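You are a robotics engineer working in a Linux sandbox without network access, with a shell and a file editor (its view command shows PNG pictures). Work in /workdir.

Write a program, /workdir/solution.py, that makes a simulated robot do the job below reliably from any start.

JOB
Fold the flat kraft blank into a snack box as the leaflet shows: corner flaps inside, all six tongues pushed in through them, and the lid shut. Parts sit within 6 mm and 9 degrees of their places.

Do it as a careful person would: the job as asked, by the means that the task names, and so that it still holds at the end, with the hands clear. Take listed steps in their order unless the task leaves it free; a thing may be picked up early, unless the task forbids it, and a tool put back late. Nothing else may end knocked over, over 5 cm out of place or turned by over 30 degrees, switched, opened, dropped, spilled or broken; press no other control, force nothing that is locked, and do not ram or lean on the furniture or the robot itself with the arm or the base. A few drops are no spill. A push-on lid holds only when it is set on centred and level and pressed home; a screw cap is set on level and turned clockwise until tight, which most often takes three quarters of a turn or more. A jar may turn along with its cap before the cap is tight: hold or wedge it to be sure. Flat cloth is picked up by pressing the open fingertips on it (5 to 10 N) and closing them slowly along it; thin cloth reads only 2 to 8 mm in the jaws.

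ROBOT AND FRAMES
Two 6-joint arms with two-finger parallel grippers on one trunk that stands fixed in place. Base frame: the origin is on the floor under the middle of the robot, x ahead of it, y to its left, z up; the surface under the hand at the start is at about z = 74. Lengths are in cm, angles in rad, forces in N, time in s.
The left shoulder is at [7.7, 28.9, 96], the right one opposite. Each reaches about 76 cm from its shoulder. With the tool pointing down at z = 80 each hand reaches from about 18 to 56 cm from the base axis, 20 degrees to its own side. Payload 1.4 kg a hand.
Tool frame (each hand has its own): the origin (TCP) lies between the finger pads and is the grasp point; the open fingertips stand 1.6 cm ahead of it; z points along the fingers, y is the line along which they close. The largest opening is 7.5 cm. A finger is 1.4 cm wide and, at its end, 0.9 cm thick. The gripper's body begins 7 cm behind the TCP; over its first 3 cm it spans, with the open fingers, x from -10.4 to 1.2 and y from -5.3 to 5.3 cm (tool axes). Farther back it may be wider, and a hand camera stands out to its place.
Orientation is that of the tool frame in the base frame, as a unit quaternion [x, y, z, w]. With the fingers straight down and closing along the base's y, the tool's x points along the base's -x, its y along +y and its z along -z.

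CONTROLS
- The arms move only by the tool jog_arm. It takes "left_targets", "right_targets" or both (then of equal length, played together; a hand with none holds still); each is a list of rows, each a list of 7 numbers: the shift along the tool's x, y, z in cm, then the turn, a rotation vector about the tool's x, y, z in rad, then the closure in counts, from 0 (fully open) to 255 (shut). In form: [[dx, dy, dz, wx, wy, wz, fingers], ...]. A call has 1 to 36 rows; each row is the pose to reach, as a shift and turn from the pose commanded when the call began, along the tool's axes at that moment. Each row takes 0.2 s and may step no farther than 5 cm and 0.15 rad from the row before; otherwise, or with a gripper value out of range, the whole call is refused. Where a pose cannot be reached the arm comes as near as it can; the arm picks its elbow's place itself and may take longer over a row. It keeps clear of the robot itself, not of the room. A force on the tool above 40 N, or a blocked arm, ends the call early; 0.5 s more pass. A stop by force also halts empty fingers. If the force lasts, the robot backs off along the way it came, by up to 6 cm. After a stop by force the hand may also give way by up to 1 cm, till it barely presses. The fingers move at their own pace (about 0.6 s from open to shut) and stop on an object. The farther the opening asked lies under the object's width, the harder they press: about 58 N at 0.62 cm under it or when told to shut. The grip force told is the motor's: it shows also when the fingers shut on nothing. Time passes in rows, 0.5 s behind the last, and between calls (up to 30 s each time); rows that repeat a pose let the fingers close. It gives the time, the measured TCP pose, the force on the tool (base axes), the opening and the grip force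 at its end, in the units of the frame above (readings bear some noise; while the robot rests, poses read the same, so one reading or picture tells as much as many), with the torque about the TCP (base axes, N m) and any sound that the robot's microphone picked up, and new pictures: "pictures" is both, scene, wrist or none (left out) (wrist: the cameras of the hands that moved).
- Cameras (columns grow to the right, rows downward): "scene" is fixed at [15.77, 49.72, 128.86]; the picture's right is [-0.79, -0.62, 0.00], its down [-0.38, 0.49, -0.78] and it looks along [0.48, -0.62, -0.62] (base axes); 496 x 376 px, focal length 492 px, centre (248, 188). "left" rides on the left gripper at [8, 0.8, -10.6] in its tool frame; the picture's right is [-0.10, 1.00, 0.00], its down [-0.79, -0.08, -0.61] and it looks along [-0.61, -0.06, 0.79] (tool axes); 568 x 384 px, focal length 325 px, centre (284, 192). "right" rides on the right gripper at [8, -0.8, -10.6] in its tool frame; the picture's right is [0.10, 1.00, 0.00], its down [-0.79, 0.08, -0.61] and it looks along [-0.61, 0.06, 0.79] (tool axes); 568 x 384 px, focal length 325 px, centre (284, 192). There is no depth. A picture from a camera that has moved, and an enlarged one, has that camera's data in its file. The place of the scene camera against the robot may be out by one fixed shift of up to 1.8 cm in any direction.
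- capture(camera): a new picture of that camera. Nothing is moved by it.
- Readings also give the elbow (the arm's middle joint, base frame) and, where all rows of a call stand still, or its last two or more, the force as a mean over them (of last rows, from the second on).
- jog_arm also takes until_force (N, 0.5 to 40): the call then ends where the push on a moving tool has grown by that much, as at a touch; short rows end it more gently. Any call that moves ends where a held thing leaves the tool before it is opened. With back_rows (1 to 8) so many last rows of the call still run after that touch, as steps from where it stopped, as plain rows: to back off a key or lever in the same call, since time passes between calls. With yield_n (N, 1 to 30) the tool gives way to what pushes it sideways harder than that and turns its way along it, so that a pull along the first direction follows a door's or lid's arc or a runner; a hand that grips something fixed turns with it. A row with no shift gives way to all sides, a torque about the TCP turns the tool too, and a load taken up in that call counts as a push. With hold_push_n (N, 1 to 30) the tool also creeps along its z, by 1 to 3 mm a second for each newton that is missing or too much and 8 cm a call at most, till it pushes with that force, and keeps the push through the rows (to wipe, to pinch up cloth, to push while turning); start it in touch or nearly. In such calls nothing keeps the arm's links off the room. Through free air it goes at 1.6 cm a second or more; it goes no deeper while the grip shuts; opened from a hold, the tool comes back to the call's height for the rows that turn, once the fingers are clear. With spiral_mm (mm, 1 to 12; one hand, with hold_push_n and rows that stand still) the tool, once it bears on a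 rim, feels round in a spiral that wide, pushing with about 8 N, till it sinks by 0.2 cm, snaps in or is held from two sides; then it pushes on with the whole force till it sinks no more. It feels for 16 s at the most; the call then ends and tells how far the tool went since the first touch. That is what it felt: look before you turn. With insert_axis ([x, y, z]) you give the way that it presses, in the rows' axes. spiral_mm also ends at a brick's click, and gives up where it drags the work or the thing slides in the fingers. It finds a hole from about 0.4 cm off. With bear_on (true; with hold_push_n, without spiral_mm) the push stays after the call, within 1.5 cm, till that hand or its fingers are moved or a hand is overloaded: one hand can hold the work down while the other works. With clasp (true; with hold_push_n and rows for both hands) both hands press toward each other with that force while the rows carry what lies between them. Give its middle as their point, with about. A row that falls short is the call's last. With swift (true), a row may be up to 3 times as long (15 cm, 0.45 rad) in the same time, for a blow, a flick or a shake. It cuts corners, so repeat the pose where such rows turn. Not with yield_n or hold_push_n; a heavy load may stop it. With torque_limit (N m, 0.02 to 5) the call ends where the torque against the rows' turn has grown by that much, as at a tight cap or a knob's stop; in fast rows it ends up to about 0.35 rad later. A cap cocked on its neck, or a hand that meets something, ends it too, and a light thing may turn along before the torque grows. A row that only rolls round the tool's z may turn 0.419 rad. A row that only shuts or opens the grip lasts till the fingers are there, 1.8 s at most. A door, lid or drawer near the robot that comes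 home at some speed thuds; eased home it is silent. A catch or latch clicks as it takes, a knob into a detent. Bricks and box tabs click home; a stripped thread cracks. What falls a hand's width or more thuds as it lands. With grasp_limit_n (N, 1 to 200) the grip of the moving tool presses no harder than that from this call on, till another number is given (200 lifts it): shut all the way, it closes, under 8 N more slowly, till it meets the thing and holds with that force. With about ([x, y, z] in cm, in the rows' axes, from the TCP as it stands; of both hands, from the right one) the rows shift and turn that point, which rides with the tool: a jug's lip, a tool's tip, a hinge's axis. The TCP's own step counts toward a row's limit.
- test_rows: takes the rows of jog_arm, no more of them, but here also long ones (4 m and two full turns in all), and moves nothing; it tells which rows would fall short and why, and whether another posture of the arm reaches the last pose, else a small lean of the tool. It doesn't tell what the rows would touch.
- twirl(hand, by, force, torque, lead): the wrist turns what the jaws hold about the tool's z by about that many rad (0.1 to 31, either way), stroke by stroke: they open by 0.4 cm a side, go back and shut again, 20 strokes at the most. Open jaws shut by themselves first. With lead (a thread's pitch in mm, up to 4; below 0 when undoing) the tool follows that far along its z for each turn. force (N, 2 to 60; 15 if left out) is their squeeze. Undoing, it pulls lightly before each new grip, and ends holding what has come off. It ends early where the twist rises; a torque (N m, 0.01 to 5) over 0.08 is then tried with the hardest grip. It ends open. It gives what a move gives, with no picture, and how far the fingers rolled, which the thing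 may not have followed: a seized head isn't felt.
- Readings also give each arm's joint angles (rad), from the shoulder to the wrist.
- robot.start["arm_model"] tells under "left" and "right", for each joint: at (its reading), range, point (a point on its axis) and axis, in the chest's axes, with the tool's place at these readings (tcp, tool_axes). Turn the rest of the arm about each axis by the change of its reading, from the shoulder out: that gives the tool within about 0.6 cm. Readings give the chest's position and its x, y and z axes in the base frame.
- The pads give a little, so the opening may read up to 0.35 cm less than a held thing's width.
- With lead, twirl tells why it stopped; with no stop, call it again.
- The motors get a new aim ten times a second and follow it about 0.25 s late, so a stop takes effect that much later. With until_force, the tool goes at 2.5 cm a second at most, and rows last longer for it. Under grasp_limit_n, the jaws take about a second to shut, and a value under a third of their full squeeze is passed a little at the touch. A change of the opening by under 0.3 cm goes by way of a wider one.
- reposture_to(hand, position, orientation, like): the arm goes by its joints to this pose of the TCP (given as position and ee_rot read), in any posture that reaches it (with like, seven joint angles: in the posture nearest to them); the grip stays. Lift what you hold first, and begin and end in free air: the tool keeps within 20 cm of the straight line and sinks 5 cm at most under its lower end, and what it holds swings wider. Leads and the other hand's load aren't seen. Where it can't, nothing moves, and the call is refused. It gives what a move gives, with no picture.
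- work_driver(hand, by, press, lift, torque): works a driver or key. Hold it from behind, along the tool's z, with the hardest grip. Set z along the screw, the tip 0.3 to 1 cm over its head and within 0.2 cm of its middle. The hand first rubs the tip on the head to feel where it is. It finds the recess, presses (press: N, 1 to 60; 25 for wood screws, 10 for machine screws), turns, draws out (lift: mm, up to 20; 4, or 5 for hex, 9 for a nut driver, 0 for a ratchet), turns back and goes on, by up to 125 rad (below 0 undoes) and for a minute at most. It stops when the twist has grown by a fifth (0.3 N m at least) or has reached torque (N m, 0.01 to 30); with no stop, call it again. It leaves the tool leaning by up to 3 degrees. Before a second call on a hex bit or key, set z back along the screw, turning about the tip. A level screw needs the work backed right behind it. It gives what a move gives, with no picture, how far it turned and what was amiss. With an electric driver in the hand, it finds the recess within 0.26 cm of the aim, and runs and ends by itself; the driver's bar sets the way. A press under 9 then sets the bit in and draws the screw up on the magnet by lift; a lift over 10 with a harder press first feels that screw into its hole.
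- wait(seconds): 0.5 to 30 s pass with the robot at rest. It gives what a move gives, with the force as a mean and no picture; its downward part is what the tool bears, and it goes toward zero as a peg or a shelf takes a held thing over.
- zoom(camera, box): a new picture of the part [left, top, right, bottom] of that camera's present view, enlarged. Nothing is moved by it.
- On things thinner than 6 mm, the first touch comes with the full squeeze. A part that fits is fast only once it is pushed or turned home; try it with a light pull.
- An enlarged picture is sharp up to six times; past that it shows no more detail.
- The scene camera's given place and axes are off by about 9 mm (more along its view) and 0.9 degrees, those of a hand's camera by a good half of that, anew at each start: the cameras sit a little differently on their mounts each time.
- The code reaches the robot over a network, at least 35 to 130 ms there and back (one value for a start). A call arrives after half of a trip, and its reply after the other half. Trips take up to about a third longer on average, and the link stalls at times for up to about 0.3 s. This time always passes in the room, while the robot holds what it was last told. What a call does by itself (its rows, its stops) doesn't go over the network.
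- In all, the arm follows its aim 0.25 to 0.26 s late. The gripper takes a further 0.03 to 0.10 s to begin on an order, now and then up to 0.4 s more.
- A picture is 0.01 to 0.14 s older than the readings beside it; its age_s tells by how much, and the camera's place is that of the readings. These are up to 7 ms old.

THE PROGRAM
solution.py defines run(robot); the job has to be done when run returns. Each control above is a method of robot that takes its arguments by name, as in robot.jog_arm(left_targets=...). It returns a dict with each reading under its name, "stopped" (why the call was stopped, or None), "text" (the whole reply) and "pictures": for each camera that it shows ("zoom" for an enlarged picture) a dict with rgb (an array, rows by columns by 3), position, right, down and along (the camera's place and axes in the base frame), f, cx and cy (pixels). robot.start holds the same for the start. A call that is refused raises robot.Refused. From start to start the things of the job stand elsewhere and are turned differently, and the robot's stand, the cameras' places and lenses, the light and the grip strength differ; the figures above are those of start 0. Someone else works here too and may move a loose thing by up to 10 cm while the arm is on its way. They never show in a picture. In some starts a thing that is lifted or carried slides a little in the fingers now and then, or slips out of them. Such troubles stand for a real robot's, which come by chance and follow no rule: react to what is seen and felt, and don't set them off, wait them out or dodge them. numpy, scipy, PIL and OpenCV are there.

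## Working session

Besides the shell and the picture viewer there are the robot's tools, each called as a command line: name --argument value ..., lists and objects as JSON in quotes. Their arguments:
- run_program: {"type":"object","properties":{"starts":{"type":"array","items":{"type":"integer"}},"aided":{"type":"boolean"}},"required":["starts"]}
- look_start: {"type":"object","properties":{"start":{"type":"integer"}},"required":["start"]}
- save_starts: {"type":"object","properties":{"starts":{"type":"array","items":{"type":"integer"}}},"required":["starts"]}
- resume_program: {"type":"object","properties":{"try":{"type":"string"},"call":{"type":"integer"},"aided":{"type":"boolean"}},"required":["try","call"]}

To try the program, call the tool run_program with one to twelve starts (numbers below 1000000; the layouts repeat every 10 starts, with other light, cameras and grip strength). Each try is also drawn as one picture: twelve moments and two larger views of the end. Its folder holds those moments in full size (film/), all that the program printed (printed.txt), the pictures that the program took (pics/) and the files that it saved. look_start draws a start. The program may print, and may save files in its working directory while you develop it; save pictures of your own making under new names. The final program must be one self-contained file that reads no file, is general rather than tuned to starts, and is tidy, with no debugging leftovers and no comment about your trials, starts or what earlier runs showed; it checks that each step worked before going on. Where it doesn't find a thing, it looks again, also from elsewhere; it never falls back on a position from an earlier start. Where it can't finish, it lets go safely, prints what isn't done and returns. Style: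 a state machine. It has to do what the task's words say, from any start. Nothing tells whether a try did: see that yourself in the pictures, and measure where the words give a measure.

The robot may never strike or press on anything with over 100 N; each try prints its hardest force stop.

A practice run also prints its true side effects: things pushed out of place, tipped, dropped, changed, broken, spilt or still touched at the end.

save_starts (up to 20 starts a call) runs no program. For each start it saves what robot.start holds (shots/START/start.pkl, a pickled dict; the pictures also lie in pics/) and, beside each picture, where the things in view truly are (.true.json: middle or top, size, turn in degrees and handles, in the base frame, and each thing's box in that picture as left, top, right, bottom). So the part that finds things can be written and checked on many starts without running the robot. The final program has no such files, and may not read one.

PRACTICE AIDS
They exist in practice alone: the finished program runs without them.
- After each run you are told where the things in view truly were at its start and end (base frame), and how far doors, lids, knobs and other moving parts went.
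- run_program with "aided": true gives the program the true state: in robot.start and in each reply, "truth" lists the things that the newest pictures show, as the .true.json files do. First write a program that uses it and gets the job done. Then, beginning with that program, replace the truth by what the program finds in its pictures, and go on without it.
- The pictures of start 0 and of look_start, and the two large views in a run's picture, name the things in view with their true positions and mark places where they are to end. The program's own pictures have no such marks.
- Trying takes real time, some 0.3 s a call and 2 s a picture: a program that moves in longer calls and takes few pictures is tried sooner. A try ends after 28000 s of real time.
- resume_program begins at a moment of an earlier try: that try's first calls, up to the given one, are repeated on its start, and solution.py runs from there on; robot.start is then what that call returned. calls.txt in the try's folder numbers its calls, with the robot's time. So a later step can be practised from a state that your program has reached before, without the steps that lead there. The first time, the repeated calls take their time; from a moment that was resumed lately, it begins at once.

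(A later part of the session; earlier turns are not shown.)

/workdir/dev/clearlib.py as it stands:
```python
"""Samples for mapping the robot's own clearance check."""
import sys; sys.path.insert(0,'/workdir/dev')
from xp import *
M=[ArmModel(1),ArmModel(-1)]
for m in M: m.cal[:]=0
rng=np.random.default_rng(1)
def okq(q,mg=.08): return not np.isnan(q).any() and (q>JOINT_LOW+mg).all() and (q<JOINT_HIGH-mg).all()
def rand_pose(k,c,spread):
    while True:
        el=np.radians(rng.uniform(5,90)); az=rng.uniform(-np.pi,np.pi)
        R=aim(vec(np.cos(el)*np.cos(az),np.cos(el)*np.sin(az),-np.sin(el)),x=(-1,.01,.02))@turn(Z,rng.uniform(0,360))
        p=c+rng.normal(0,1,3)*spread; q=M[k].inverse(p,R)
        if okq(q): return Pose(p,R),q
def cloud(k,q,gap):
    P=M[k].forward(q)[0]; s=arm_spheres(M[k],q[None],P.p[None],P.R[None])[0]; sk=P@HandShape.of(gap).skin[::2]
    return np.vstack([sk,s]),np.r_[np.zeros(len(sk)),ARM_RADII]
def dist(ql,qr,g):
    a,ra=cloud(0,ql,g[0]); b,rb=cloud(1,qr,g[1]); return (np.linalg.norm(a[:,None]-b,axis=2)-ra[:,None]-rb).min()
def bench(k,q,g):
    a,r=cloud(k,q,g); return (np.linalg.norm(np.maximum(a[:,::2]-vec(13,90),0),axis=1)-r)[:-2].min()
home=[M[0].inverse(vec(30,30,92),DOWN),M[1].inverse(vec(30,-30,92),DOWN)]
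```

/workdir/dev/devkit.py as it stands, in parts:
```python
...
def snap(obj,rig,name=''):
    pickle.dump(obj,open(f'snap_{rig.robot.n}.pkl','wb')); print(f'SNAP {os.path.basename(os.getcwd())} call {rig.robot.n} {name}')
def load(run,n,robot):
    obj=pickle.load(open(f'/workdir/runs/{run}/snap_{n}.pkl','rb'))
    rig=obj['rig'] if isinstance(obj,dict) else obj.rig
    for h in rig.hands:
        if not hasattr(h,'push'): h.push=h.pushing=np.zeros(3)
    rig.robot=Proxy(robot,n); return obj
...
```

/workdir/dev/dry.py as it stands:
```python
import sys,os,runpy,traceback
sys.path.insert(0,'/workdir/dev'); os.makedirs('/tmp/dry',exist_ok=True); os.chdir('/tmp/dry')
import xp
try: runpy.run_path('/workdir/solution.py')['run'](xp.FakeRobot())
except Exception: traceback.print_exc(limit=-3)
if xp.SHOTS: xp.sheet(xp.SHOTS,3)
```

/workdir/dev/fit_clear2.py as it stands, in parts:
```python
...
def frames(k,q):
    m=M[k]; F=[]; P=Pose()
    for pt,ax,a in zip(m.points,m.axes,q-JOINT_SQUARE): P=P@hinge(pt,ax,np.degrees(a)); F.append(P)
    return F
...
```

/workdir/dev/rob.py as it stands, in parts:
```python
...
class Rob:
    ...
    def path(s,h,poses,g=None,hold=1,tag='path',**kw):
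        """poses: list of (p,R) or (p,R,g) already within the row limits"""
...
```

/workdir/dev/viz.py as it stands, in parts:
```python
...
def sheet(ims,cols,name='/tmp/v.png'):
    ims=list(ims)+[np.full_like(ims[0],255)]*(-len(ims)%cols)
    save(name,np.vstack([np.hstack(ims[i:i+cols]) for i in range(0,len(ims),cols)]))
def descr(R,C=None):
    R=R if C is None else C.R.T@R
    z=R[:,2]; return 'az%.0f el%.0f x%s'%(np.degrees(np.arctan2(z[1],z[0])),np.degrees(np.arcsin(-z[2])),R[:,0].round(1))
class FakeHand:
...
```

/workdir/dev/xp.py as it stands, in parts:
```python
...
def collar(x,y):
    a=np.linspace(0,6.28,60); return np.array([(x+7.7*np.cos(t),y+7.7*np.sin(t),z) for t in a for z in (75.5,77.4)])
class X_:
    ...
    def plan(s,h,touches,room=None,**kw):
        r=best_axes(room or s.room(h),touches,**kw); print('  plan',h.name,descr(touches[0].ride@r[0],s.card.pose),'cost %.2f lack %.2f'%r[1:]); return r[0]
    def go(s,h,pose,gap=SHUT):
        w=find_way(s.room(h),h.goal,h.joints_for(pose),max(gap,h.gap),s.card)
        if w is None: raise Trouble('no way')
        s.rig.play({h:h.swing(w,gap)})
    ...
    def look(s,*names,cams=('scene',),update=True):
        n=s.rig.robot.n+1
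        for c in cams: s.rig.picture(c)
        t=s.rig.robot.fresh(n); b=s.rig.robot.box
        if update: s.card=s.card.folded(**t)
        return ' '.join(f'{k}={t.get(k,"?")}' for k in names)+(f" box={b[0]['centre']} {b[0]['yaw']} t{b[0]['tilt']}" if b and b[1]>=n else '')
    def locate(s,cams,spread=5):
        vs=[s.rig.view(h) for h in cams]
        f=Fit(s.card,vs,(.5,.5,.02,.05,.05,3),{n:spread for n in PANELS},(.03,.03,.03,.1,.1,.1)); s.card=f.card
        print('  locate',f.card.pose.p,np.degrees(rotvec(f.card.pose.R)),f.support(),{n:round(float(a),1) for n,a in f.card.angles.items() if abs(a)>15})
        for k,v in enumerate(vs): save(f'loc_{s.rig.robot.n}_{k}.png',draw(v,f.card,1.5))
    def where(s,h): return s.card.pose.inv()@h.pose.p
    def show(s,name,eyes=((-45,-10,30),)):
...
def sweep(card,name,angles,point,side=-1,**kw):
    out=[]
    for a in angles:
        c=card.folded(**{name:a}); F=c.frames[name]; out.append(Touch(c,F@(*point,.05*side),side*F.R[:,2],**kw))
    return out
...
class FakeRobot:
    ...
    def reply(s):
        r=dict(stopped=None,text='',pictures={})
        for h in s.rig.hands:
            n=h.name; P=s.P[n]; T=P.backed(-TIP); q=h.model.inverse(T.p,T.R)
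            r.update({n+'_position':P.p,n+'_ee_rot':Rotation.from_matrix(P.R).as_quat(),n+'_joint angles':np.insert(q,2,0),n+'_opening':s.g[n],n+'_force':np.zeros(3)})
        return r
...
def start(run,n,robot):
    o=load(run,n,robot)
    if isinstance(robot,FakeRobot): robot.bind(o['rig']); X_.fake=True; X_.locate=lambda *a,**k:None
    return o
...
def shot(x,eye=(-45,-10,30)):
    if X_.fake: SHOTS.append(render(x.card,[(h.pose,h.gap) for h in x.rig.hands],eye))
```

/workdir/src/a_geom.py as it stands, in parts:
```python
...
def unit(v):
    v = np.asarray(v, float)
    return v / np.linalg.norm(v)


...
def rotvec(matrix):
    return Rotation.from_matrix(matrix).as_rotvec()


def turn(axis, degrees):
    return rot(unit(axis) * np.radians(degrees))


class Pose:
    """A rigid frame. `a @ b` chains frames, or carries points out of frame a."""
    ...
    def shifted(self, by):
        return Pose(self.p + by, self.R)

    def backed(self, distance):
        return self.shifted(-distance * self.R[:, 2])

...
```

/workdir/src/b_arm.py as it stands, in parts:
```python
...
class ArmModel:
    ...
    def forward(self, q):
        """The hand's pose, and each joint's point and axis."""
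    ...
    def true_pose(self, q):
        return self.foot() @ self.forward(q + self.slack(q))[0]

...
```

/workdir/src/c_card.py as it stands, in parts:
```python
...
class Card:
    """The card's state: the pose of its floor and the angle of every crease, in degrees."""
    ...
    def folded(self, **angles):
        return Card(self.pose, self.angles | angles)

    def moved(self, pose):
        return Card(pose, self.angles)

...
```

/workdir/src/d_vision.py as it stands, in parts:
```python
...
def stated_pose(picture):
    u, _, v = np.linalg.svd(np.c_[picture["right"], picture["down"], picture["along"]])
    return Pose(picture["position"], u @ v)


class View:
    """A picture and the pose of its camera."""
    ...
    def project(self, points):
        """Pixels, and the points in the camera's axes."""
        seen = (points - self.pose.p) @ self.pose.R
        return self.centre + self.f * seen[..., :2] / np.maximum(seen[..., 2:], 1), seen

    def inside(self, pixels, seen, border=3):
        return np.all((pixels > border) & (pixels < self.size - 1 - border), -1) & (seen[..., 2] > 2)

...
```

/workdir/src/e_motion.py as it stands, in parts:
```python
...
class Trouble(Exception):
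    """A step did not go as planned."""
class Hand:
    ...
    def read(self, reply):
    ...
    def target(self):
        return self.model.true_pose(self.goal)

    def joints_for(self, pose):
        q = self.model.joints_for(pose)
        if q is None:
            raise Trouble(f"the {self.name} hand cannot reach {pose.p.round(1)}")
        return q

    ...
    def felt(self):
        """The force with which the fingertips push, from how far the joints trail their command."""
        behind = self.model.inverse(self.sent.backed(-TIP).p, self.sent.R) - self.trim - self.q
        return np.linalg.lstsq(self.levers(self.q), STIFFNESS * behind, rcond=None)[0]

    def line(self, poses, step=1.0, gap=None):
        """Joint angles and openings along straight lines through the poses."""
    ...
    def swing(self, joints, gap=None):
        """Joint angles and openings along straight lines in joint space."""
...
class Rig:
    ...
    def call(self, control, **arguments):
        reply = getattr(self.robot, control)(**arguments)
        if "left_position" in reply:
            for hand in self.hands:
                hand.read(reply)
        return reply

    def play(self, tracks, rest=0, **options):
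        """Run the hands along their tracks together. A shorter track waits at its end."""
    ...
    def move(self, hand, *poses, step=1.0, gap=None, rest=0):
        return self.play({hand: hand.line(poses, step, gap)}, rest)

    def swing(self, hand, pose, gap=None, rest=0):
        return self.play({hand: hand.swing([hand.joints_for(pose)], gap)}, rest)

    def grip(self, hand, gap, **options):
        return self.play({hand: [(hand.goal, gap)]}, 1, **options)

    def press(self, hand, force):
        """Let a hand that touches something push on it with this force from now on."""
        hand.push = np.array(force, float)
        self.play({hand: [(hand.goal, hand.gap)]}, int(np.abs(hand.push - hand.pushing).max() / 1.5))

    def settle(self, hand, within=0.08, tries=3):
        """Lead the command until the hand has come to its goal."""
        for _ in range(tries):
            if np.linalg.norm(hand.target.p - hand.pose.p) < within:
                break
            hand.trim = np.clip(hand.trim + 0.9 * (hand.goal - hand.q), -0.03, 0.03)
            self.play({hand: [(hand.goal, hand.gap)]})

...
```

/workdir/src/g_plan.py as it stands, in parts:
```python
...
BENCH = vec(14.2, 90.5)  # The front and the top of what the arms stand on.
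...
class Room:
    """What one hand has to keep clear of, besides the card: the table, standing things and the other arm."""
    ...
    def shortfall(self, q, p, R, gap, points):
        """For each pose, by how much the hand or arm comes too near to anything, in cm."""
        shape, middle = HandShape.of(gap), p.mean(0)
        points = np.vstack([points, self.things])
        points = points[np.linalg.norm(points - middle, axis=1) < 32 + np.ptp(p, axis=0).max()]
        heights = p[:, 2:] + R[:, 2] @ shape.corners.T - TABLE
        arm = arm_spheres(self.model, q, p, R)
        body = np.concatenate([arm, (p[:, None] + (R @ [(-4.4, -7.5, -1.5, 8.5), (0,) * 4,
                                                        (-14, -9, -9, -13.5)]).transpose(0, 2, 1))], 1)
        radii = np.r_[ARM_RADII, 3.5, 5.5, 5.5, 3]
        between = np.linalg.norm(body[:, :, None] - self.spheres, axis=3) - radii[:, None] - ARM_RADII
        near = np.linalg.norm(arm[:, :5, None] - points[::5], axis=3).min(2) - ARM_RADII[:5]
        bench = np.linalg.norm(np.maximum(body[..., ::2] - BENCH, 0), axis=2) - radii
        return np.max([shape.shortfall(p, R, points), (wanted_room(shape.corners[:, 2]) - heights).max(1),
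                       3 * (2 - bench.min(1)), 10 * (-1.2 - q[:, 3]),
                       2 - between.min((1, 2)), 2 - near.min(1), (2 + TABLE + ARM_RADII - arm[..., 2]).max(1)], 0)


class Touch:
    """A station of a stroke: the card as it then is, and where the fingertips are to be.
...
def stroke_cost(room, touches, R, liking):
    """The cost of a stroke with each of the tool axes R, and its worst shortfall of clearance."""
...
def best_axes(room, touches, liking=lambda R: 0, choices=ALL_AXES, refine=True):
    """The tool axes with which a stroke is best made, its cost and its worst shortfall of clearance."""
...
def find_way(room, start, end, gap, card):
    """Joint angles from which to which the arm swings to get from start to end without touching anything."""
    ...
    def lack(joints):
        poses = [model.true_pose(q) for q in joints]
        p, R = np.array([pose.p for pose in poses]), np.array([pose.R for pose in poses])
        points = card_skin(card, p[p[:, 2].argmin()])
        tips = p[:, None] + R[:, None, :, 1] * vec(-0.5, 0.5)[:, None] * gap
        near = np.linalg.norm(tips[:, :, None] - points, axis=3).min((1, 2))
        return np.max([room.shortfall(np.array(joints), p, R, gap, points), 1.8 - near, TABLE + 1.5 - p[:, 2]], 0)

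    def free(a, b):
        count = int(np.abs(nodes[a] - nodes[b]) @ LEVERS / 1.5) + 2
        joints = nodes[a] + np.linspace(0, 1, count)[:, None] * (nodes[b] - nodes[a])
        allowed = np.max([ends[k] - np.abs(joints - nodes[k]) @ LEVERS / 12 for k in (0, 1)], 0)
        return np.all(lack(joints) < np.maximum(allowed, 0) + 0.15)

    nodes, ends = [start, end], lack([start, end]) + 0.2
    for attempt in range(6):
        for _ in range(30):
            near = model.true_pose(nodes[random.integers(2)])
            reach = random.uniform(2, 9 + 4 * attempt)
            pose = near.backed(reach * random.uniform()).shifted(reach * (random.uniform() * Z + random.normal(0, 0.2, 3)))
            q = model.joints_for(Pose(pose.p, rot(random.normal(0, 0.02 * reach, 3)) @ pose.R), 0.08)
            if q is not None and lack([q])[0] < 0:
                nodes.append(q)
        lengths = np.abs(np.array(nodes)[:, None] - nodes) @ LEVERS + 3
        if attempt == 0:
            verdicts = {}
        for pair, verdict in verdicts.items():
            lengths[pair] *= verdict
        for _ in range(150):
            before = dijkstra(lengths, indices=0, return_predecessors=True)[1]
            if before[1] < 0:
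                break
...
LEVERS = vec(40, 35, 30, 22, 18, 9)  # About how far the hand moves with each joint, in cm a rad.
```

```bash
cd /workdir; python3 - <<'E'
s=open('src/g_plan.py').read()
a=s.index("    nodes, ends = [start, end]"); b=s.index("        lengths = np.abs")
s=s[:a]+'''    def offer(q):
        if q is not None and lack([q])[0] < np.maximum(ends - np.abs(q - nodes[:2]) @ LEVERS / 12, 0).max():
            nodes.append(q)

    nodes, ends = [start, end], lack([start, end]) + 0.2
    for attempt in range(7):
        for _ in range(30):
            share = random.choice([0, 1, random.uniform()], p=(0.35, 0.35, 0.3))
            near = model.true_pose(start + share * (end - start))
            reach = random.uniform(2, 9 + 4 * attempt)
            pose = near.backed(reach * random.uniform()).shifted(reach * (random.uniform() * Z + random.normal(0, 0.2, 3)))
            q = model.joints_for(Pose(pose.p, rot(random.normal(0, 0.02 * reach, 3)) @ pose.R), 0.08)
            offer(q)
            if q is not None and attempt > 1:
                offer(q - np.eye(6)[0] * random.uniform(0.1, 0.6))
'''+s[b:]
open('src/g_plan.py','w').write(s)
s=open('dev/xp.py').read()
s=s.replace("    def where(s,h)","""    def adopt(s,off):
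        b=s.rig.robot.box
        if b: s.card=s.card.moved(Pose(vec(*b[0]['centre'][:2],74.03)+vec(*off,0),turn(Z,b[0]['yaw'])))
    def where(s,h)""")
open('dev/xp.py','w').write(s)
E
cat > solution.py <<'E'
import sys
sys.path.insert(0,'/workdir/dev')
from xp import *
def run(robot):
    o=start('025_start7',275,robot); rig,x=o['rig'],o['x']; L,R=rig.hands; G=2.5; f=-1
    rig.press(R,-8*Z); N=('wallL','front','frontflapL','fronttongueL'); look=lambda: x.look(*N,cams=('scene','left'))
    x.card=x.card.moved(Pose((49.35,-4.7,74.03),turn(Z,-2))); print(look()); x.adopt((-.55,.41)); x.locate([L,R]); c=x.card; C=c.pose
    st=sweep(c,'wallL',range(40,91,10),(-12.75,-3.9),gap=G,finger=f)
    W=C.R@unit(vec(1,0,-.6))
    A=x.plan(L,st,liking=lambda R:3*f*R[:,2,1]-16*R[:,:,2]@W)
    x.go(L,st[0].pose(A).backed(2),G); x.run(L,st,A,rest=1); rig.settle(L); x.card=st[-1].card; print('up2',look(),L.felt(),x.where(L)); shot(x)
    x.locate([L,R]); snap(dict(rig=rig,x=x),rig); C=x.card.pose
    P=sweep(x.card,'wallL',[90],(-12.75,-3.9),gap=G,finger=f)[0].pose(A).shifted(-1.15*Z); rig.move(L,P,step=.3,rest=1); rig.settle(L); print('over',look(),L.felt(),x.where(L))
    for d in (.3,.6,.8,1,1.2,1.4,1.7,2):
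        rig.move(L,P.shifted(C.R@[d,0,-.1*d]),rest=1); print(d,look(),L.felt(),x.where(L))
    shot(x)
    rig.move(L,P.backed(3),step=.5,rest=1); print('out',look())
    rig.press(R,0*Z); rig.grip(R,3); rig.move(R,R.target.shifted(vec(-3,0,3)),rest=1);  print('free',look())
    snap(dict(rig=rig,x=x),rig)
E
time python3 dev/dry.py | head -30
```

```text
wallL=? front=? frontflapL=? fronttongueL=?
  plan left az15 el14 x[-0.2  1.   0.1] cost -17.29 lack 0.11
up2 wallL=? front=? frontflapL=? fronttongueL=? [-0.11  0.07  0.05] [-6.8  -3.93  7.32]
SNAP dry call 283 
over wallL=? front=? frontflapL=? fronttongueL=? [-0.08  0.08  0.09] [-6.81 -3.93  6.16]
0.3 wallL=? front=? frontflapL=? fronttongueL=? [-1.11  0.73  0.72] [-6.4  -3.95  6.02]
0.6 wallL=? front=? frontflapL=? fronttongueL=? [-1.16  0.78  0.88] [-6.1  -3.94  5.93]
0.8 wallL=? front=? frontflapL=? fronttongueL=? [-1.17  0.78  0.91] [-5.9  -3.93  5.9 ]
1 wallL=? front=? frontflapL=? fronttongueL=? [-1.17  0.78  0.92] [-5.7  -3.93  5.88]
1.2 wallL=? front=? frontflapL=? fronttongueL=? [-1.18  0.78  0.93] [-5.5  -3.93  5.86]
1.4 wallL=? front=? frontflapL=? fronttongueL=? [-1.18  0.78  0.93] [-5.3  -3.93  5.83]
1.7 wallL=? front=? frontflapL=? fronttongueL=? [-1.18  0.78  0.93] [-5.   -3.93  5.8 ]
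2 wallL=? front=? frontflapL=? fronttongueL=? [-1.18  0.77  0.92] [-4.7  -3.93  5.77]
out wallL=? front=? frontflapL=? fronttongueL=?
free wallL=? front=? frontflapL=? fronttongueL=?
SNAP dry call 319 
real	0m6.989s
user	0m5.635s
sys	0m0.566s
```

resume_program --try "025_start7" --call 275 --aided true

```text
start 7: the program crashed; ended at 602 s after 6 calls; force stops 0; side effects: kraft front is still touched; picture: runs/026_start7/film.png
truly, at the start (base frame, cm): kraft snack box middle [44.6, -4.2, 74.0], turned -1.0 degrees; kraft snack box left back tongue middle [33.1, 0.0, 75.0], turned to -0.0 degrees (shut 65.0, open 0.0); kraft snack box left lid skirt middle [36.1, 13.9, 74.3], turned to 12.0 degrees (shut 90.0, open 0.0); kraft snack box left back corner flap middle [36.3, 4.5, 74.0], turned to 0.0 degrees (shut 90.0, open 0.0); kraft snack box left lid tongue middle [35.9, 17.7, 74.4], turned to -0.0 degrees (shut 36.0, open 0.0); kraft snack box left front corner flap middle [34.7, -12.6, 74.7], turned to -0.0 degrees (shut 90.0, open 0.0); kraft snack box left front tongue middle [32.9, -7.8, 75.0], turned to -0.0 degrees (shut 65.0, open 0.0); kraft snack box left lid corner flap middle [36.1, 21.2, 74.3], turned to -0.0 degrees (shut 90.0, open 0.0); kraft snack box left wall middle [34.7, -4.0, 74.7], turned to 11.9 degrees (shut 90.0, open 0.0); kraft snack box front wall middle [44.3, -13.0, 74.7], turned to 11.8 degrees (shut 90.0, open 0.0); kraft snack box lid middle [45.0, 13.7, 74.0], turned to -0.0 degrees (shut 90.0, open 0.0); kraft snack box back wall middle [44.8, 4.7, 74.0], turned to -0.0 degrees (shut 90.0, open 0.0); large gold collar middle [43.5, -30.0, 75.7], turned -90.0 degrees; kraft snack box lid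 lip middle [45.2, 21.0, 74.4], turned to 12.0 degrees (shut 90.0, open 0.0); kraft snack box right front corner flap middle [54.0, -13.1, 74.7], turned to -0.0 degrees (shut 90.0, open 0.0); kraft snack box right back corner flap middle [53.2, 4.0, 74.0], turned to 0.0 degrees (shut 90.0, open 0.0)
truly, at the end (base frame, cm): kraft snack box middle [48.9, -4.8, 74.0], turned -1.0 degrees; kraft snack box front wall middle [48.8, -10.4, 77.2], turned to 90.3 degrees (shut 90.0, open 0.0); kraft snack box left front tongue middle [37.2, -8.4, 74.3], turned to 1.3 degrees (shut 65.0, open 0.0); kraft snack box left wall middle [39.0, -4.6, 74.2], turned to 3.4 degrees (shut 90.0, open 0.0); kraft snack box left front corner flap middle [41.8, -7.4, 77.0], turned to 84.4 degrees (shut 90.0, open 0.0); kraft snack box left back tongue middle [37.3, -0.6, 74.3], turned to -0.8 degrees (shut 65.0, open 0.0); kraft snack box right front corner flap middle [58.4, -10.8, 77.0], turned to -3.0 degrees (shut 90.0, open 0.0); kraft snack box right front tongue middle [60.4, -8.9, 74.9], turned to -0.0 degrees (shut 65.0, open 0.0); kraft snack box right wall middle [58.7, -4.9, 74.6], turned to 10.5 degrees (shut 90.0, open 0.0); kraft snack box left back corner flap middle [40.6, 3.9, 74.1], turned to 1.1 degrees (shut 90.0, open 0.0); kraft snack box right back tongue middle [60.5, -1.1, 74.9], turned to -0.0 degrees (shut 65.0, open 0.0); kraft snack box back wall middle [49.1, 4.2, 74.1], turned to -0.1 degrees (shut 90.0, open 0.0); kraft snack box right back corner flap middle [57.5, 3.6, 74.1], turned to 0.9 degrees (shut 90.0, open 0.0); large gold collar middle [41.7, -28.6, 75.7], turned -106.0 degrees; kraft snack box left lid skirt middle [40.3, 13.4, 74.4], turned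 to 12.0 degrees (shut 90.0, open 0.0); kraft snack box lid middle [49.2, 13.2, 74.1], turned to -0.0 degrees (shut 90.0, open 0.0)
truly, parts that move: kraft snack box left back tongue turns from 65 (shut) to 0 (open) degrees: -0 at the start, -0.8 to -0 on the way, -0.8 at the end; kraft snack box left lid skirt turns from 90 (shut) to 0 (open) degrees: 12 at the start, 12 to 12 on the way, 12 at the end; kraft snack box left back corner flap turns from 90 (shut) to 0 (open) degrees: 0 at the start, 0 to 1.2 on the way, 1.1 at the end; kraft snack box left lid tongue turns from 36 (shut) to 0 (open) degrees: -0 at the start, -0 to -0 on the way, -0 at the end; kraft snack box left front corner flap turns from 90 (shut) to 0 (open) degrees: -0 at the start, -0 to 84.4 on the way, 84.4 at the end; kraft snack box left front tongue turns from 65 (shut) to 0 (open) degrees: -0 at the start, -0 to 1.4 on the way, 1.3 at the end; kraft snack box left lid corner flap turns from 90 (shut) to 0 (open) degrees: -0 at the start, -0 to -0 on the way, -0 at the end; kraft snack box left wall turns from 90 (shut) to 0 (open) degrees: 11.9 at the start, 0.9 to 11.9 on the way, 3.4 at the end
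wallL=3.4 front=90.4 frontflapL=84.4 fronttongueL=1.4 box=[48.9, -4.7, 74.0] -1.0 t0
  locate [48.21 -4.4  74.02] [-0.03 -0.03 -0.78] (524, 567) {'front': 92.5, 'frontflapL': 87.7}
  plan left az19 el10 x[-0.3  0.9 -0.1] cost -16.56 lack 0.08
  NOTE 281 None ["left hand out of reach, approached as far as the arm can: row 16 (row 16: the arm would meet the robot's body; short by 0.8 cm and 0.105 rad)"]
Traceback (most recent call last):
  File "solution.py", line 11, in run
    x.go(L,st[0].pose(A).backed(2),G); x.run(L,st,A,rest=1); rig.settle(L); x.card=st[-1].card; print('up2',look(),L.felt(),x.where(L)); shot(x)
    ~~~~^^^^^^^^^^^^^^^^^^^^^^^^^^^^^
  File "/workdir/dev/xp.py", line 15, in go
    s.rig.play({h:h.swing(w,gap)})
    ~~~~~~~~~~^^^^^^^^^^^^^^^^^^^^
  File "/workdir/src/e_motion.py", line 131, in play
    raise Trouble(f"a move ended early: {reply['stopped'] or reply['text']}")
e_motion.Trouble: a move ended early: time_s: 602.0
left_position: [33.82, -7.66, 78.21]
left_ee_rot: [0.49, 0.704, 0.397, 0.326]
left_force: [-0.3, 2.8, 0.4]
left_moment: [-0.04, 0.06, 0.0]
left_opening: 2.46
left_gripper_force: 0.0
left_joint angles: [1.253, 1.147, 0.0, 1.21, 0.705, 2.648, -0.012]
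left_elbow: [13.77, 5.31, 106.83]
left hand out of reach, approached as far as the arm can: row 16 (row 16: the arm would meet the robot's body; short by 0.8 cm and 0.105 rad)
right_position: [50.26, -10.41, 80.75]
right_ee_rot: [-0.007, 1.0, -0.006, -0.002]
right_force: [-1.8, -0.6, 7.6]
right_moment: [0.03, -0.02, -0.03]
right_opening: 0.0
right_gripper_force: 37.6
right_joint angles: [0.387, 1.309, 0.0, 0.424, 1.414, 1.581, 0.374]
right_elbow: [31.22, -19.46, 102.88]
left joints allow a turn about the tool's z of: [0.0, -2.094]
chest position: [-0.02, 0.0, 96.01]
chest axes: [[1.0, 0.0, 0.0001], [0.0, 1.0, 0.0], [-0.0001, 0.0, 1.0]]
```

```bash
cd /workdir; cat > /tmp/a.py <<'E'
import sys,re; sys.path.insert(0,'/workdir/dev')
from clearlib import *
q=vec(1.253,1.147,1.21,0.705,2.648,-0.012); a,r=cloud(0,q,2.5); print(a[-11:]); print(a[:-11][np.argsort(a[:-11,0])[:3]]); print(bench(0,q,2.5), descr(M[0].forward(q)[0].R))
res=pickle.load(open('/workdir/runs/023_start7/clear.pkl','rb'))
o=[]
for kind,g,rows,t in res:
    if kind[:5]!='bench': continue
    k=int(kind[5]); m=re.search(r'\(row (\d+): the arm would meet',t)
    if not m: continue
    q=rows[int(m.group(1))-1][k]; a,r=cloud(k,q,g[k]); d=(np.linalg.norm(np.maximum(a[:,::2]-vec(13,90),0),axis=1)-r)[:-2]; j=d.argmin()
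    o.append((round(d[j],1),j-len(a)+11,a[j].round(),q.round(1),a[-11].round()))
for x in sorted(o,key=lambda x:-x[0])[:12]: print(*x)
E
python3 /tmp/a.py
```

```text
[[ 21.06 -15.8   86.38]
 [ 23.57 -23.41  86.52]
 [ 22.52 -20.23  90.77]
 [ 20.88 -15.24  93.76]
 [ 19.56 -11.21  98.  ]
 [ 18.23  -7.18 102.25]
 [ 16.91  -3.16 106.5 ]
 [ 14.14   5.24 106.86]
 [ 12.26  10.96 104.14]
 [ 10.38  16.67 101.43]
 [  8.5   22.39  98.71]]
[[17.21 -1.37 81.64]
 [17.68 -2.83 81.74]
 [17.84 -1.08 82.91]]
4.130216987922591 az16 el28 x[-0.3  0.9 -0.1]
4.1 0 [21.  3. 84.] [ 1.1  0.9  2.   0.9  2.7 -0.3] [21.  3. 84.]
3.9 -353 [17. -6. 85.] [ 1.1  0.9  2.   1.1  2.6 -1.2] [20. -4. 86.]
3.6 0 [20.  3. 78.] [ 1.1  1.2  1.7  1.2  2.7 -1. ] [20.  3. 78.]
3.4 0 [20. -3. 87.] [ 1.1  0.8  2.   1.   2.5 -0.8] [20. -3. 87.]
3.1 3 [20. 12. 93.] [ 1.2  1.1  1.4  0.6  2.7 -1.7] [20. 13. 85.]
2.6 3 [20. -6. 92.] [ 1.2  0.9  1.8  0.3  2.6 -1.8] [20. -7. 84.]
2.4 -414 [15. -9. 87.] [ 1.1  0.9  1.7  1.3  1.9 -1.8] [23.  0. 90.]
2.4 0 [19.  1. 88.] [ 1.2  0.9  1.7  1.4  2.4 -0.7] [19.  1. 88.]
2.4 -414 [15. 34. 85.] [-0.7  0.8  2.2  1.3  0.7  1. ] [23. 46. 89.]
2.3 -437 [15. -5. 82.] [ 1.1  0.9  1.4  1.2  1.7 -1. ] [25. -8. 93.]
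2.2 -14 [15. 28. 87.] [ 0.9  0.6  2.6 -0.4  2.7 -0.7] [20. 13. 85.]
2.0 -2 [ 15. -15.  88.] [ 1.1  0.8  2.   0.6  2.7 -0.1] [20. -0. 86.]
```

```bash
cd /workdir; cat > dev/top.py <<'E'
import sys; sys.path.insert(0,'/workdir/dev')
from xp import *
ims=[]
for s in range(10):
    d=pickle.load(open(f'/workdir/shots/{s}/start.pkl','rb'))
    xs=np.arange(85,15,-.2); ys=np.arange(45,-40,-.2); G=np.stack(np.broadcast_arrays(xs[:,None],ys[None],74.),-1)
    im=np.zeros(G.shape,np.uint8)
    for c in ('scene','right','left'):
        p=d['pictures'][c]; v=View(p,stated_pose(p)); px,seen=v.project(G); ok=v.inside(px,seen,0); w=v.read(v.rgb,px); ok&=(w.max(2)>DARK)|(im.max(2)==0)
        if c!='scene': ok&=im.max(2)<=DARK+10
        im[ok]=w[ok]
    for x in range(20,85,10): cv2.line(im,(0,int((85-x)/.2)),(8,int((85-x)/.2)),(0,255,255)); cv2.putText(im,str(x),(10,int((85-x)/.2)+4),0,.35,(0,255,255))
    for x in range(20,85,10):
        for y in range(-30,45,10): cv2.circle(im,(int((45-y)/.2),int((85-x)/.2)),1,(255,0,0) if y else (0,0,255),-1)
    cv2.putText(im,str(s),(390,20),0,.7,(255,255,0),2); ims.append(im)
sheet(ims,4)
E
python3 dev/top.py
```

```text
(no output)
```

View /tmp/v.png

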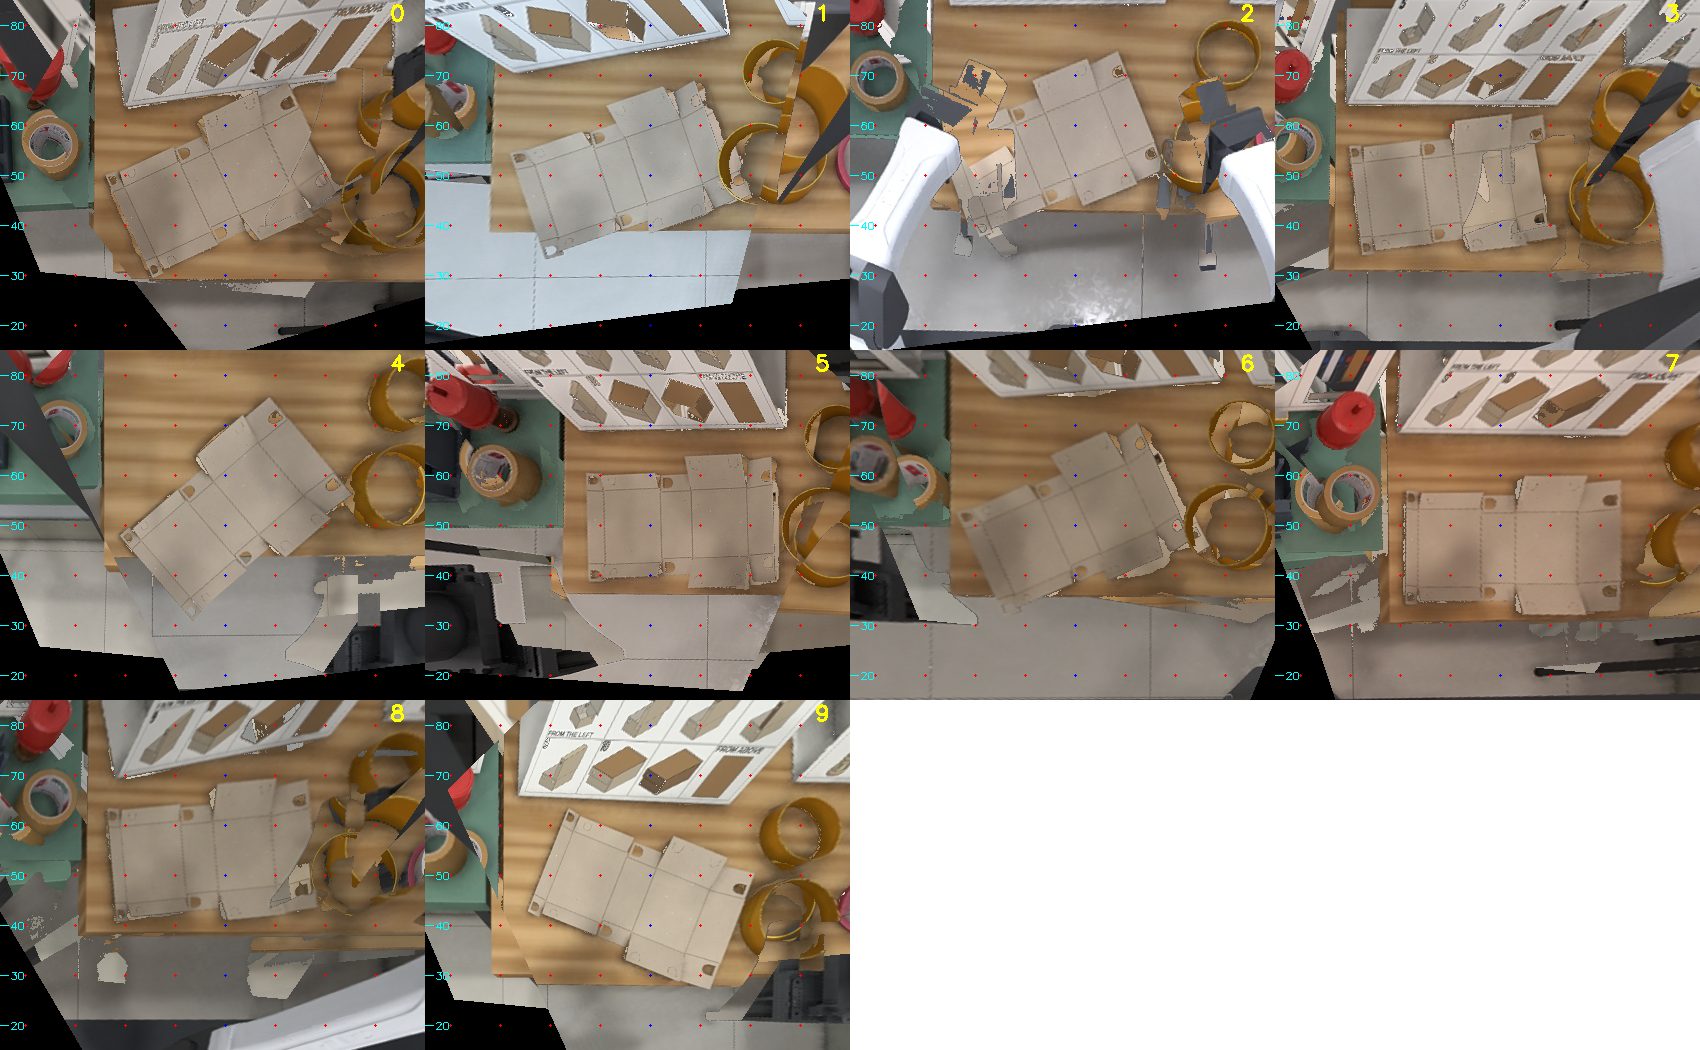

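```bash
cd /workdir; python3 - <<'E'
s=open('src/g_plan.py').read()
s=s.replace("bench = np.linalg.norm(np.maximum(body[..., ::2] - BENCH, 0), axis=2) - radii","bench = np.linalg.norm(np.maximum(body[..., ::2] - BENCH, 0), axis=2) - radii - 3 * (np.arange(len(radii)) == 0)")
open('src/g_plan.py','w').write(s)
E
cat > dev/des.py <<'E'
import sys; sys.path.insert(0,'/workdir/dev')
from xp import *
M=np.diag([1.,-1,1])
def held(s,az,el,roll):
    R=turn(Z,az)@turn(Y,el-90)@DOWN@turn(Z,roll)
    return R if s>0 else M@R@M
def aer(s,R):
    R=R if s>0 else M@R@M; z=R[:,2]; az=np.degrees(np.arctan2(z[1],z[0])); el=np.degrees(np.arcsin(-z[2])); r=held(1,az,el,0).T@R
    return tuple(int(round(v)) for v in (az,el,np.degrees(np.arctan2(r[1,0],r[0,0]))))
def grid(s,azs,els,rolls): return np.array([held(s,a,e,r) for a in azs for e in els for r in rolls])
H={1:FakeHand('left'),-1:FakeHand('right')}; SUF={1:'R',-1:'L'}
def setup(x,y,**a): return Card(Pose((x,y,74.03),turn(Z,90)),AS_CUT|a)
def room(s,things,other=None,gap=0):
    if other is None: return Room(H[s],things)
    return Room(H[s],things,H[-s],H[-s].model.joints_for(other),gap)
def top(s,rm,st,ch,n=5,liking=lambda R:0):
    c,w=stroke_cost(rm,st,ch,liking); o=np.argsort(c)[:n]
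    return ' '.join(f'{aer(s,ch[i])}:{c[i]:.1f}/{w[i]:.1f}' for i in o if np.isfinite(c[i]))
E
cat > /tmp/a.py <<'E'
import sys; sys.path.insert(0,'/workdir/dev')
from des import *
for (x,y,cx,cy) in ((49,4,53.5,-25),(42,9,43.5,-20)):
  T=collar(cx,cy)
  for s in (1,-1):
    n=SUF[s]; print('---',x,y,s)
    for flap,wall,L,yy,py,phi in (('frontflap','front',12.27,-10.3,-8.5,12),('backflap','back',10.17,10.5,7.8,15)):
        c=setup(x,y,**{wall:phi}); C=c.pose; flat=c.folded(**{wall:0})
        pin=[Touch(flat,C@(-s*1,py,0.03),Z)]
        ch=grid(-s,range(-90,1,15),range(45,80,10),range(-120,121,30))
        lk=lambda R:-2*(s*R[:,1,2])+1.5*(s*R[:,1,0]).clip(0)
        print(flap,'pin',top(-s,room(-s,T),pin,ch,4,lk))
        A=best_axes(room(-s,T),pin,lk,ch,False)[0]; P=pin[0].pose(A)
        for roll in (90,-90):
            R0=held(s,-90,45,roll); f=-np.sign(R0[2,1]); G=2.5
            st=[Touch(c,C@(s*(L+1.2),yy,0),Z,G,f),Touch(c,C@(s*(L-.7),yy,0),Z,G,f,without=(flap+n,))]+sweep(flat,flap+n,range(25,146,20),(s*(L-.8),yy),gap=G,finger=f)
            print('   sweep',roll,top(s,room(s,T,P),st,grid(s,range(-100,-19,10),range(30,56,5),[roll]),4))
E
time python3 /tmp/a.py
```

```text
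--- 49 4 1
frontflap pin (-75, 45, 60):-1.5/-0.5 (-75, 45, -60):-1.4/-0.4 (-60, 45, 60):-1.3/-0.4 (-75, 55, 30):-1.3/-0.7
   sweep 90 (-40, 30, 90):7.2/2.1 (-40, 35, 90):8.8/2.6 (-30, 30, 90):9.5/2.9 (-40, 40, 90):9.9/2.9
   sweep -90 (-70, 40, -90):0.7/0.2 (-70, 45, -90):0.7/0.2 (-60, 55, -90):0.7/0.2 (-70, 50, -90):0.7/0.2
backflap pin (-90, 45, -60):-1.6/-0.5 (-90, 45, -90):-1.6/-0.5 (-75, 45, 60):-1.5/-0.5 (-75, 45, -60):-1.5/-0.4
   sweep 90 (-20, 55, 90):3.7/1.1 (-30, 55, 90):4.1/1.2 (-20, 50, 90):4.3/1.3 (-40, 55, 90):4.4/1.3
   sweep -90 (-90, 55, -90):-0.0/-0.0 (-80, 50, -90):-0.0/-0.0 (-80, 55, -90):-0.0/-0.0 (-90, 50, -90):0.1/0.0
--- 49 4 -1
frontflap pin (-75, 45, -60):-1.5/-0.4 (-90, 55, 30):-1.3/-0.7 (-60, 45, 60):-1.3/-0.4 (-75, 45, 60):-1.3/-0.5
   sweep 90 (-40, 45, 90):2.3/0.7 (-40, 40, 90):2.4/0.7 (-30, 35, 90):2.6/0.8 (-50, 45, 90):2.8/0.7
   sweep -90 (-60, 55, -90):0.8/0.2 (-60, 50, -90):1.4/0.4 (-40, 55, -90):1.4/0.4 (-50, 55, -90):1.4/0.4
backflap pin (-90, 45, -60):-1.6/-0.5 (-90, 45, -90):-1.6/-0.5 (-75, 45, 60):-1.5/-0.5 (-75, 45, -60):-1.5/-0.4
   sweep 90 (-20, 55, 90):3.7/1.1 (-30, 55, 90):4.1/1.2 (-20, 50, 90):4.3/1.3 (-60, 35, 90):4.3/1.2
   sweep -90 (-90, 55, -90):-0.0/-0.0 (-80, 50, -90):-0.0/-0.0 (-80, 55, -90):-0.0/-0.0 (-90, 50, -90):0.1/0.0
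--- 42 9 1
frontflap pin (-90, 45, -60):-1.6/-0.5 (-90, 45, -90):-1.6/-0.5 (-75, 45, 60):-1.5/-0.5 (-75, 45, -60):-1.5/-0.4
   sweep 90 (-30, 45, 90):2.4/0.7 (-30, 40, 90):2.4/0.7 (-30, 35, 90):2.6/0.8 (-20, 35, 90):2.8/0.9
   sweep -90 (-80, 45, -90):-0.0/-0.0 (-80, 40, -90):-0.0/-0.0 (-80, 35, -90):-0.0/-0.0 (-80, 30, -90):-0.0/-0.0
backflap pin (-90, 45, -60):-1.6/-0.5 (-90, 45, 60):-1.6/-0.5 (-90, 45, -90):-1.6/-0.5 (-75, 45, 60):-1.5/-0.5
   sweep 90 
   sweep -90 (-90, 55, -90):-0.0/-0.0 (-80, 50, -90):-0.0/-0.0 (-80, 55, -90):-0.0/-0.0 (-90, 50, -90):0.1/0.0
--- 42 9 -1
frontflap pin (-90, 45, -60):-1.6/-0.5 (-90, 45, -90):-1.6/-0.5 (-75, 45, -60):-1.5/-0.4 (-90, 55, -30):-1.3/-0.7
   sweep 90 (-50, 55, 90):1.8/0.5 (-40, 50, 90):2.1/0.6 (-50, 50, 90):2.2/0.6 (-40, 45, 90):2.3/0.7
   sweep -90 (-80, 45, -90):-0.0/-0.0 (-80, 50, -90):-0.0/-0.0 (-90, 40, -90):0.0/-0.0 (-80, 55, -90):0.1/-0.0
backflap pin (-90, 45, -60):-1.6/-0.5 (-90, 45, -90):-1.6/-0.5 (-75, 45, 60):-1.5/-0.5 (-75, 45, -60):-1.5/-0.4
   sweep 90 (-70, 45, 90):3.5/1.0 (-70, 50, 90):4.3/1.2 (-60, 55, 90):4.6/1.4 (-70, 55, 90):4.8/1.4
   sweep -90 (-90, 55, -90):-0.0/-0.0 (-80, 55, -90):-0.0/-0.0 (-90, 50, -90):0.1/0.0 (-80, 50, -90):0.2/0.0
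real	0m7.085s
user	0m6.311s
sys	0m0.356s
```

```bash
cd /workdir; cat > src/h_work.py <<'E'
from g_plan import *  # DEV

# ---------------------------------------------------------------- basic strokes

MIRROR = np.diag([1.0, -1, 1])
ONE_FINGER = 2.5  # The opening at which one finger works alone.


def held(hand, heading, dip, roll):
    """Tool axes from the left hand's heading, dip and roll in degrees; the right hand's are their mirror image."""
    R = turn(Z, heading) @ turn(Y, dip - 90) @ DOWN @ turn(Z, roll)
    return R if hand.model.side > 0 else MIRROR @ R @ MIRROR


def grid(hand, headings, dips, rolls):
    return np.array([held(hand, heading, dip, roll) for heading in headings for dip in dips for roll in rolls])


def lower_finger(R):
    return -np.sign(R[2, 1])


def sweep(card, name, angles, point, **options):
    """Stations at which a fingertip bears on the outside of a panel while that turns on its crease."""
    cards = [card.folded(**{name: angle}) for angle in angles]
    return [Touch(c, c.frames[name] @ (*point, -0.05), -c.frames[name].R[:, 2], **options) for c in cards]


class Work:
    """The two hands at the card. With the lid toward the robot, the left hand has the card's right side."""

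    def __init__(self, rig, card, things):
        self.rig, self.card, self.things = rig, card, things

    def room(self, hand):
        other = self.rig.other(hand)
        return Room(hand, self.things, other, other.goal, other.gap)

    def choose(self, hand, touches, choices, liking=lambda R: 0):
        """The best of some tool axes for a stroke. Their order counts a little."""
        cost, worst = stroke_cost(self.room(hand), touches, choices, liking)
        best = np.argmin(cost)
        print("   choose", hand.name, aer(hand.model.side, choices[best]), "%.1f %.1f" % (cost[best], worst[best]))  # DEV
        if not np.isfinite(cost[best]):
            raise Trouble(f"the {hand.name} hand has no way to reach the card")
        return choices[best]

    def go(self, hand, pose, gap=SHUT):
        way = find_way(self.room(hand), hand.goal, hand.joints_for(pose), max(gap, hand.gap), self.card)
        if way is None:
            raise Trouble(f"the {hand.name} hand finds no free way")
        self.rig.play({hand: hand.swing(way, gap)})

    def follow(self, hand, touches, axes, step=1.0, rest=0):
        """Run through the stations, and take the card to be as at the last."""
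        self.rig.move(hand, *[touch.pose(axes) for touch in touches], step=step, rest=rest)
        self.card = touches[-1].card

    def pin(self, hand, touch, axes, force=10):
        """Press on the card with the fingertips, so that it stays where it is."""
        self.go(hand, touch.pose(axes).shifted(3 * Z), touch.gap)
        self.follow(hand, [touch], axes, step=0.7)
        self.rig.press(hand, -force * Z)

    def unpin(self, hand, lift=3):
        self.rig.press(hand, 0 * Z)
        self.rig.move(hand, hand.target.shifted(lift * Z))

    def park(self, hand):
        self.go(hand, Pose((33, 22 * hand.model.side, 90), held(hand, -20, 75, 0)), hand.gap)
E
cat >> dev/xp.py <<'E'
import h_work
from h_work import Work,held,grid,lower_finger,ONE_FINGER,MIRROR
def aer(s,R):
    h=type('H',(),dict(model=type('M',(),dict(side=1))))
    R=R if s>0 else MIRROR@R@MIRROR; z=R[:,2]; az=np.degrees(np.arctan2(z[1],z[0])); el=np.degrees(np.arcsin(-z[2])); r=held(h,az,el,0).T@R
    return tuple(int(round(v)) for v in (az,el,np.degrees(np.arctan2(r[1,0],r[0,0]))))
h_work.aer=aer
class W_(Work):
    look=X_.look; adopt=X_.adopt; where=X_.where; show=X_.show
    def locate(s,*a,**k): return X_.locate(s,*a,**k)
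def suf(h): return 'R' if h.model.side>0 else 'L'
E
cat > solution.py <<'E'
import sys
sys.path.insert(0,'/workdir/dev')
from xp import *
def drag(w,h,goal):
    c=w.card; P0=c.pose; d=rotvec(goal.R@P0.R.T)[2]; st=[]
    for t in np.linspace(0,1,19):
        P=Pose(P0.p+min(1,1.8*t)*(goal.p-P0.p),rot(Z*d*t)@P0.R); st.append(Touch(c.moved(P),P@(0,7,.03),Z,OPEN,ride=rot(Z*d*t)))
    A=w.choose(h,st[::3],grid(h,range(-180,180,15),(90,80,70,60),(0,180)),lambda R:2*R[:,2,2])
    w.pin(h,st[0],A,4); w.follow(h,st,A,step=1.2,rest=1); print('dragged',w.look()); w.unpin(h)
def flap(w,h,name,wall,L,yy,py):
    o=w.rig.other(h); s=h.model.side; n=name+suf(h); c=w.card; C=c.pose; flat=c.folded(**{wall:0}); G=ONE_FINGER
    pin=Touch(flat,C@(-s*1,py,0.03),Z)
    B=w.choose(o,[pin],grid(o,(-75,-60),(45,),(-60,))); 
    f=lower_finger(held(h,-90,45,-90))
    under=[Touch(c,C@(s*(L+1.2),yy,2.5),Z,G,f),Touch(c,C@(s*(L+1.2),yy,0.05),Z,G,f),Touch(c,C@(s*(L-.6),yy,0.05),Z,G,f,without=(n,))]
    arc=sweep(flat,n,range(15,151,15),(s*(L-.8),yy),gap=G,finger=f)
    A=w.choose(h,under+arc[::2],grid(h,(-80,-70,-60),(45,),(-90,)))
    w.go(h,under[0].pose(A),G); w.follow(h,under[1:2],A,rest=1); w.rig.settle(h); w.follow(h,under[2:],A,.5)
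    w.pin(o,pin,B); print('pinned',w.look(wall,n,'wall'+suf(h),update=False),w.where(h)); shot(w)
    w.follow(h,arc,A,rest=1); w.rig.settle(h); print('over',w.look(wall,n,'wall'+suf(h),cams=('scene',h.name),update=False),h.felt()); shot(w); w.rig.call('wait',seconds=4)
    w.follow(h,arc[-2:3:-1],A); w.card=c.folded(**{n:87}); w.rig.move(h,h.target.backed(3)); w.unpin(o); print('rest',w.look(wall,n,'wall'+suf(h),cams=('scene',h.name)))
def run(robot):
    o=start('008_start7',70,robot); rig=o['rig']; L,R=rig.hands
    w=W_(rig,o['cal'].card,collar(43.5,-30)); print(w.look(),w.card.pose.p); off=w.card.pose.p[:2]-(44.6,-4.2)
    w.park(R); drag(w,L,Pose((43,0,74.03),turn(Z,90))); w.look(); w.adopt(off); shot(w)
    w.go(L,Pose((44,12,88),held(L,-45,70,0))); w.go(R,Pose((44,-12,88),held(R,-45,70,0))); w.locate([L,R],2); w.off=off
    snap(dict(rig=rig,w=w),rig)
    for h in (L,R): flap(w,h,'frontflap','front',12.27,-10.3,-8.5); w.locate([L,R])
    snap(dict(rig=rig,w=w),rig)
E
time python3 dev/dry.py
```

```text
 [43.88 -3.71 74.05]
   choose left (0, 90, 135) -2.3 -0.9
dragged 
SNAP dry call 82 
   choose right (-60, 45, -60) -0.1 -0.4
   choose left (-80, 45, -90) -0.0 -0.0
pinned front=? frontflapR=? wallR=? [ 10.54 -10.47   1.24]
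over front=? frontflapR=? wallR=? [-0.12  0.11  0.11]
rest front=? frontflapR=? wallR=?
   choose left (-75, 45, -60) 5.8 1.8
   choose right (-80, 45, -90) -0.0 -0.0
pinned front=? frontflapL=? wallL=? [-10.54 -10.48   1.25]
over front=? frontflapL=? wallL=? [-0.11 -0.1   0.11]
rest front=? frontflapL=? wallL=?
SNAP dry call 120 
real	0m9.411s
user	0m9.189s
sys	0m0.272s
```

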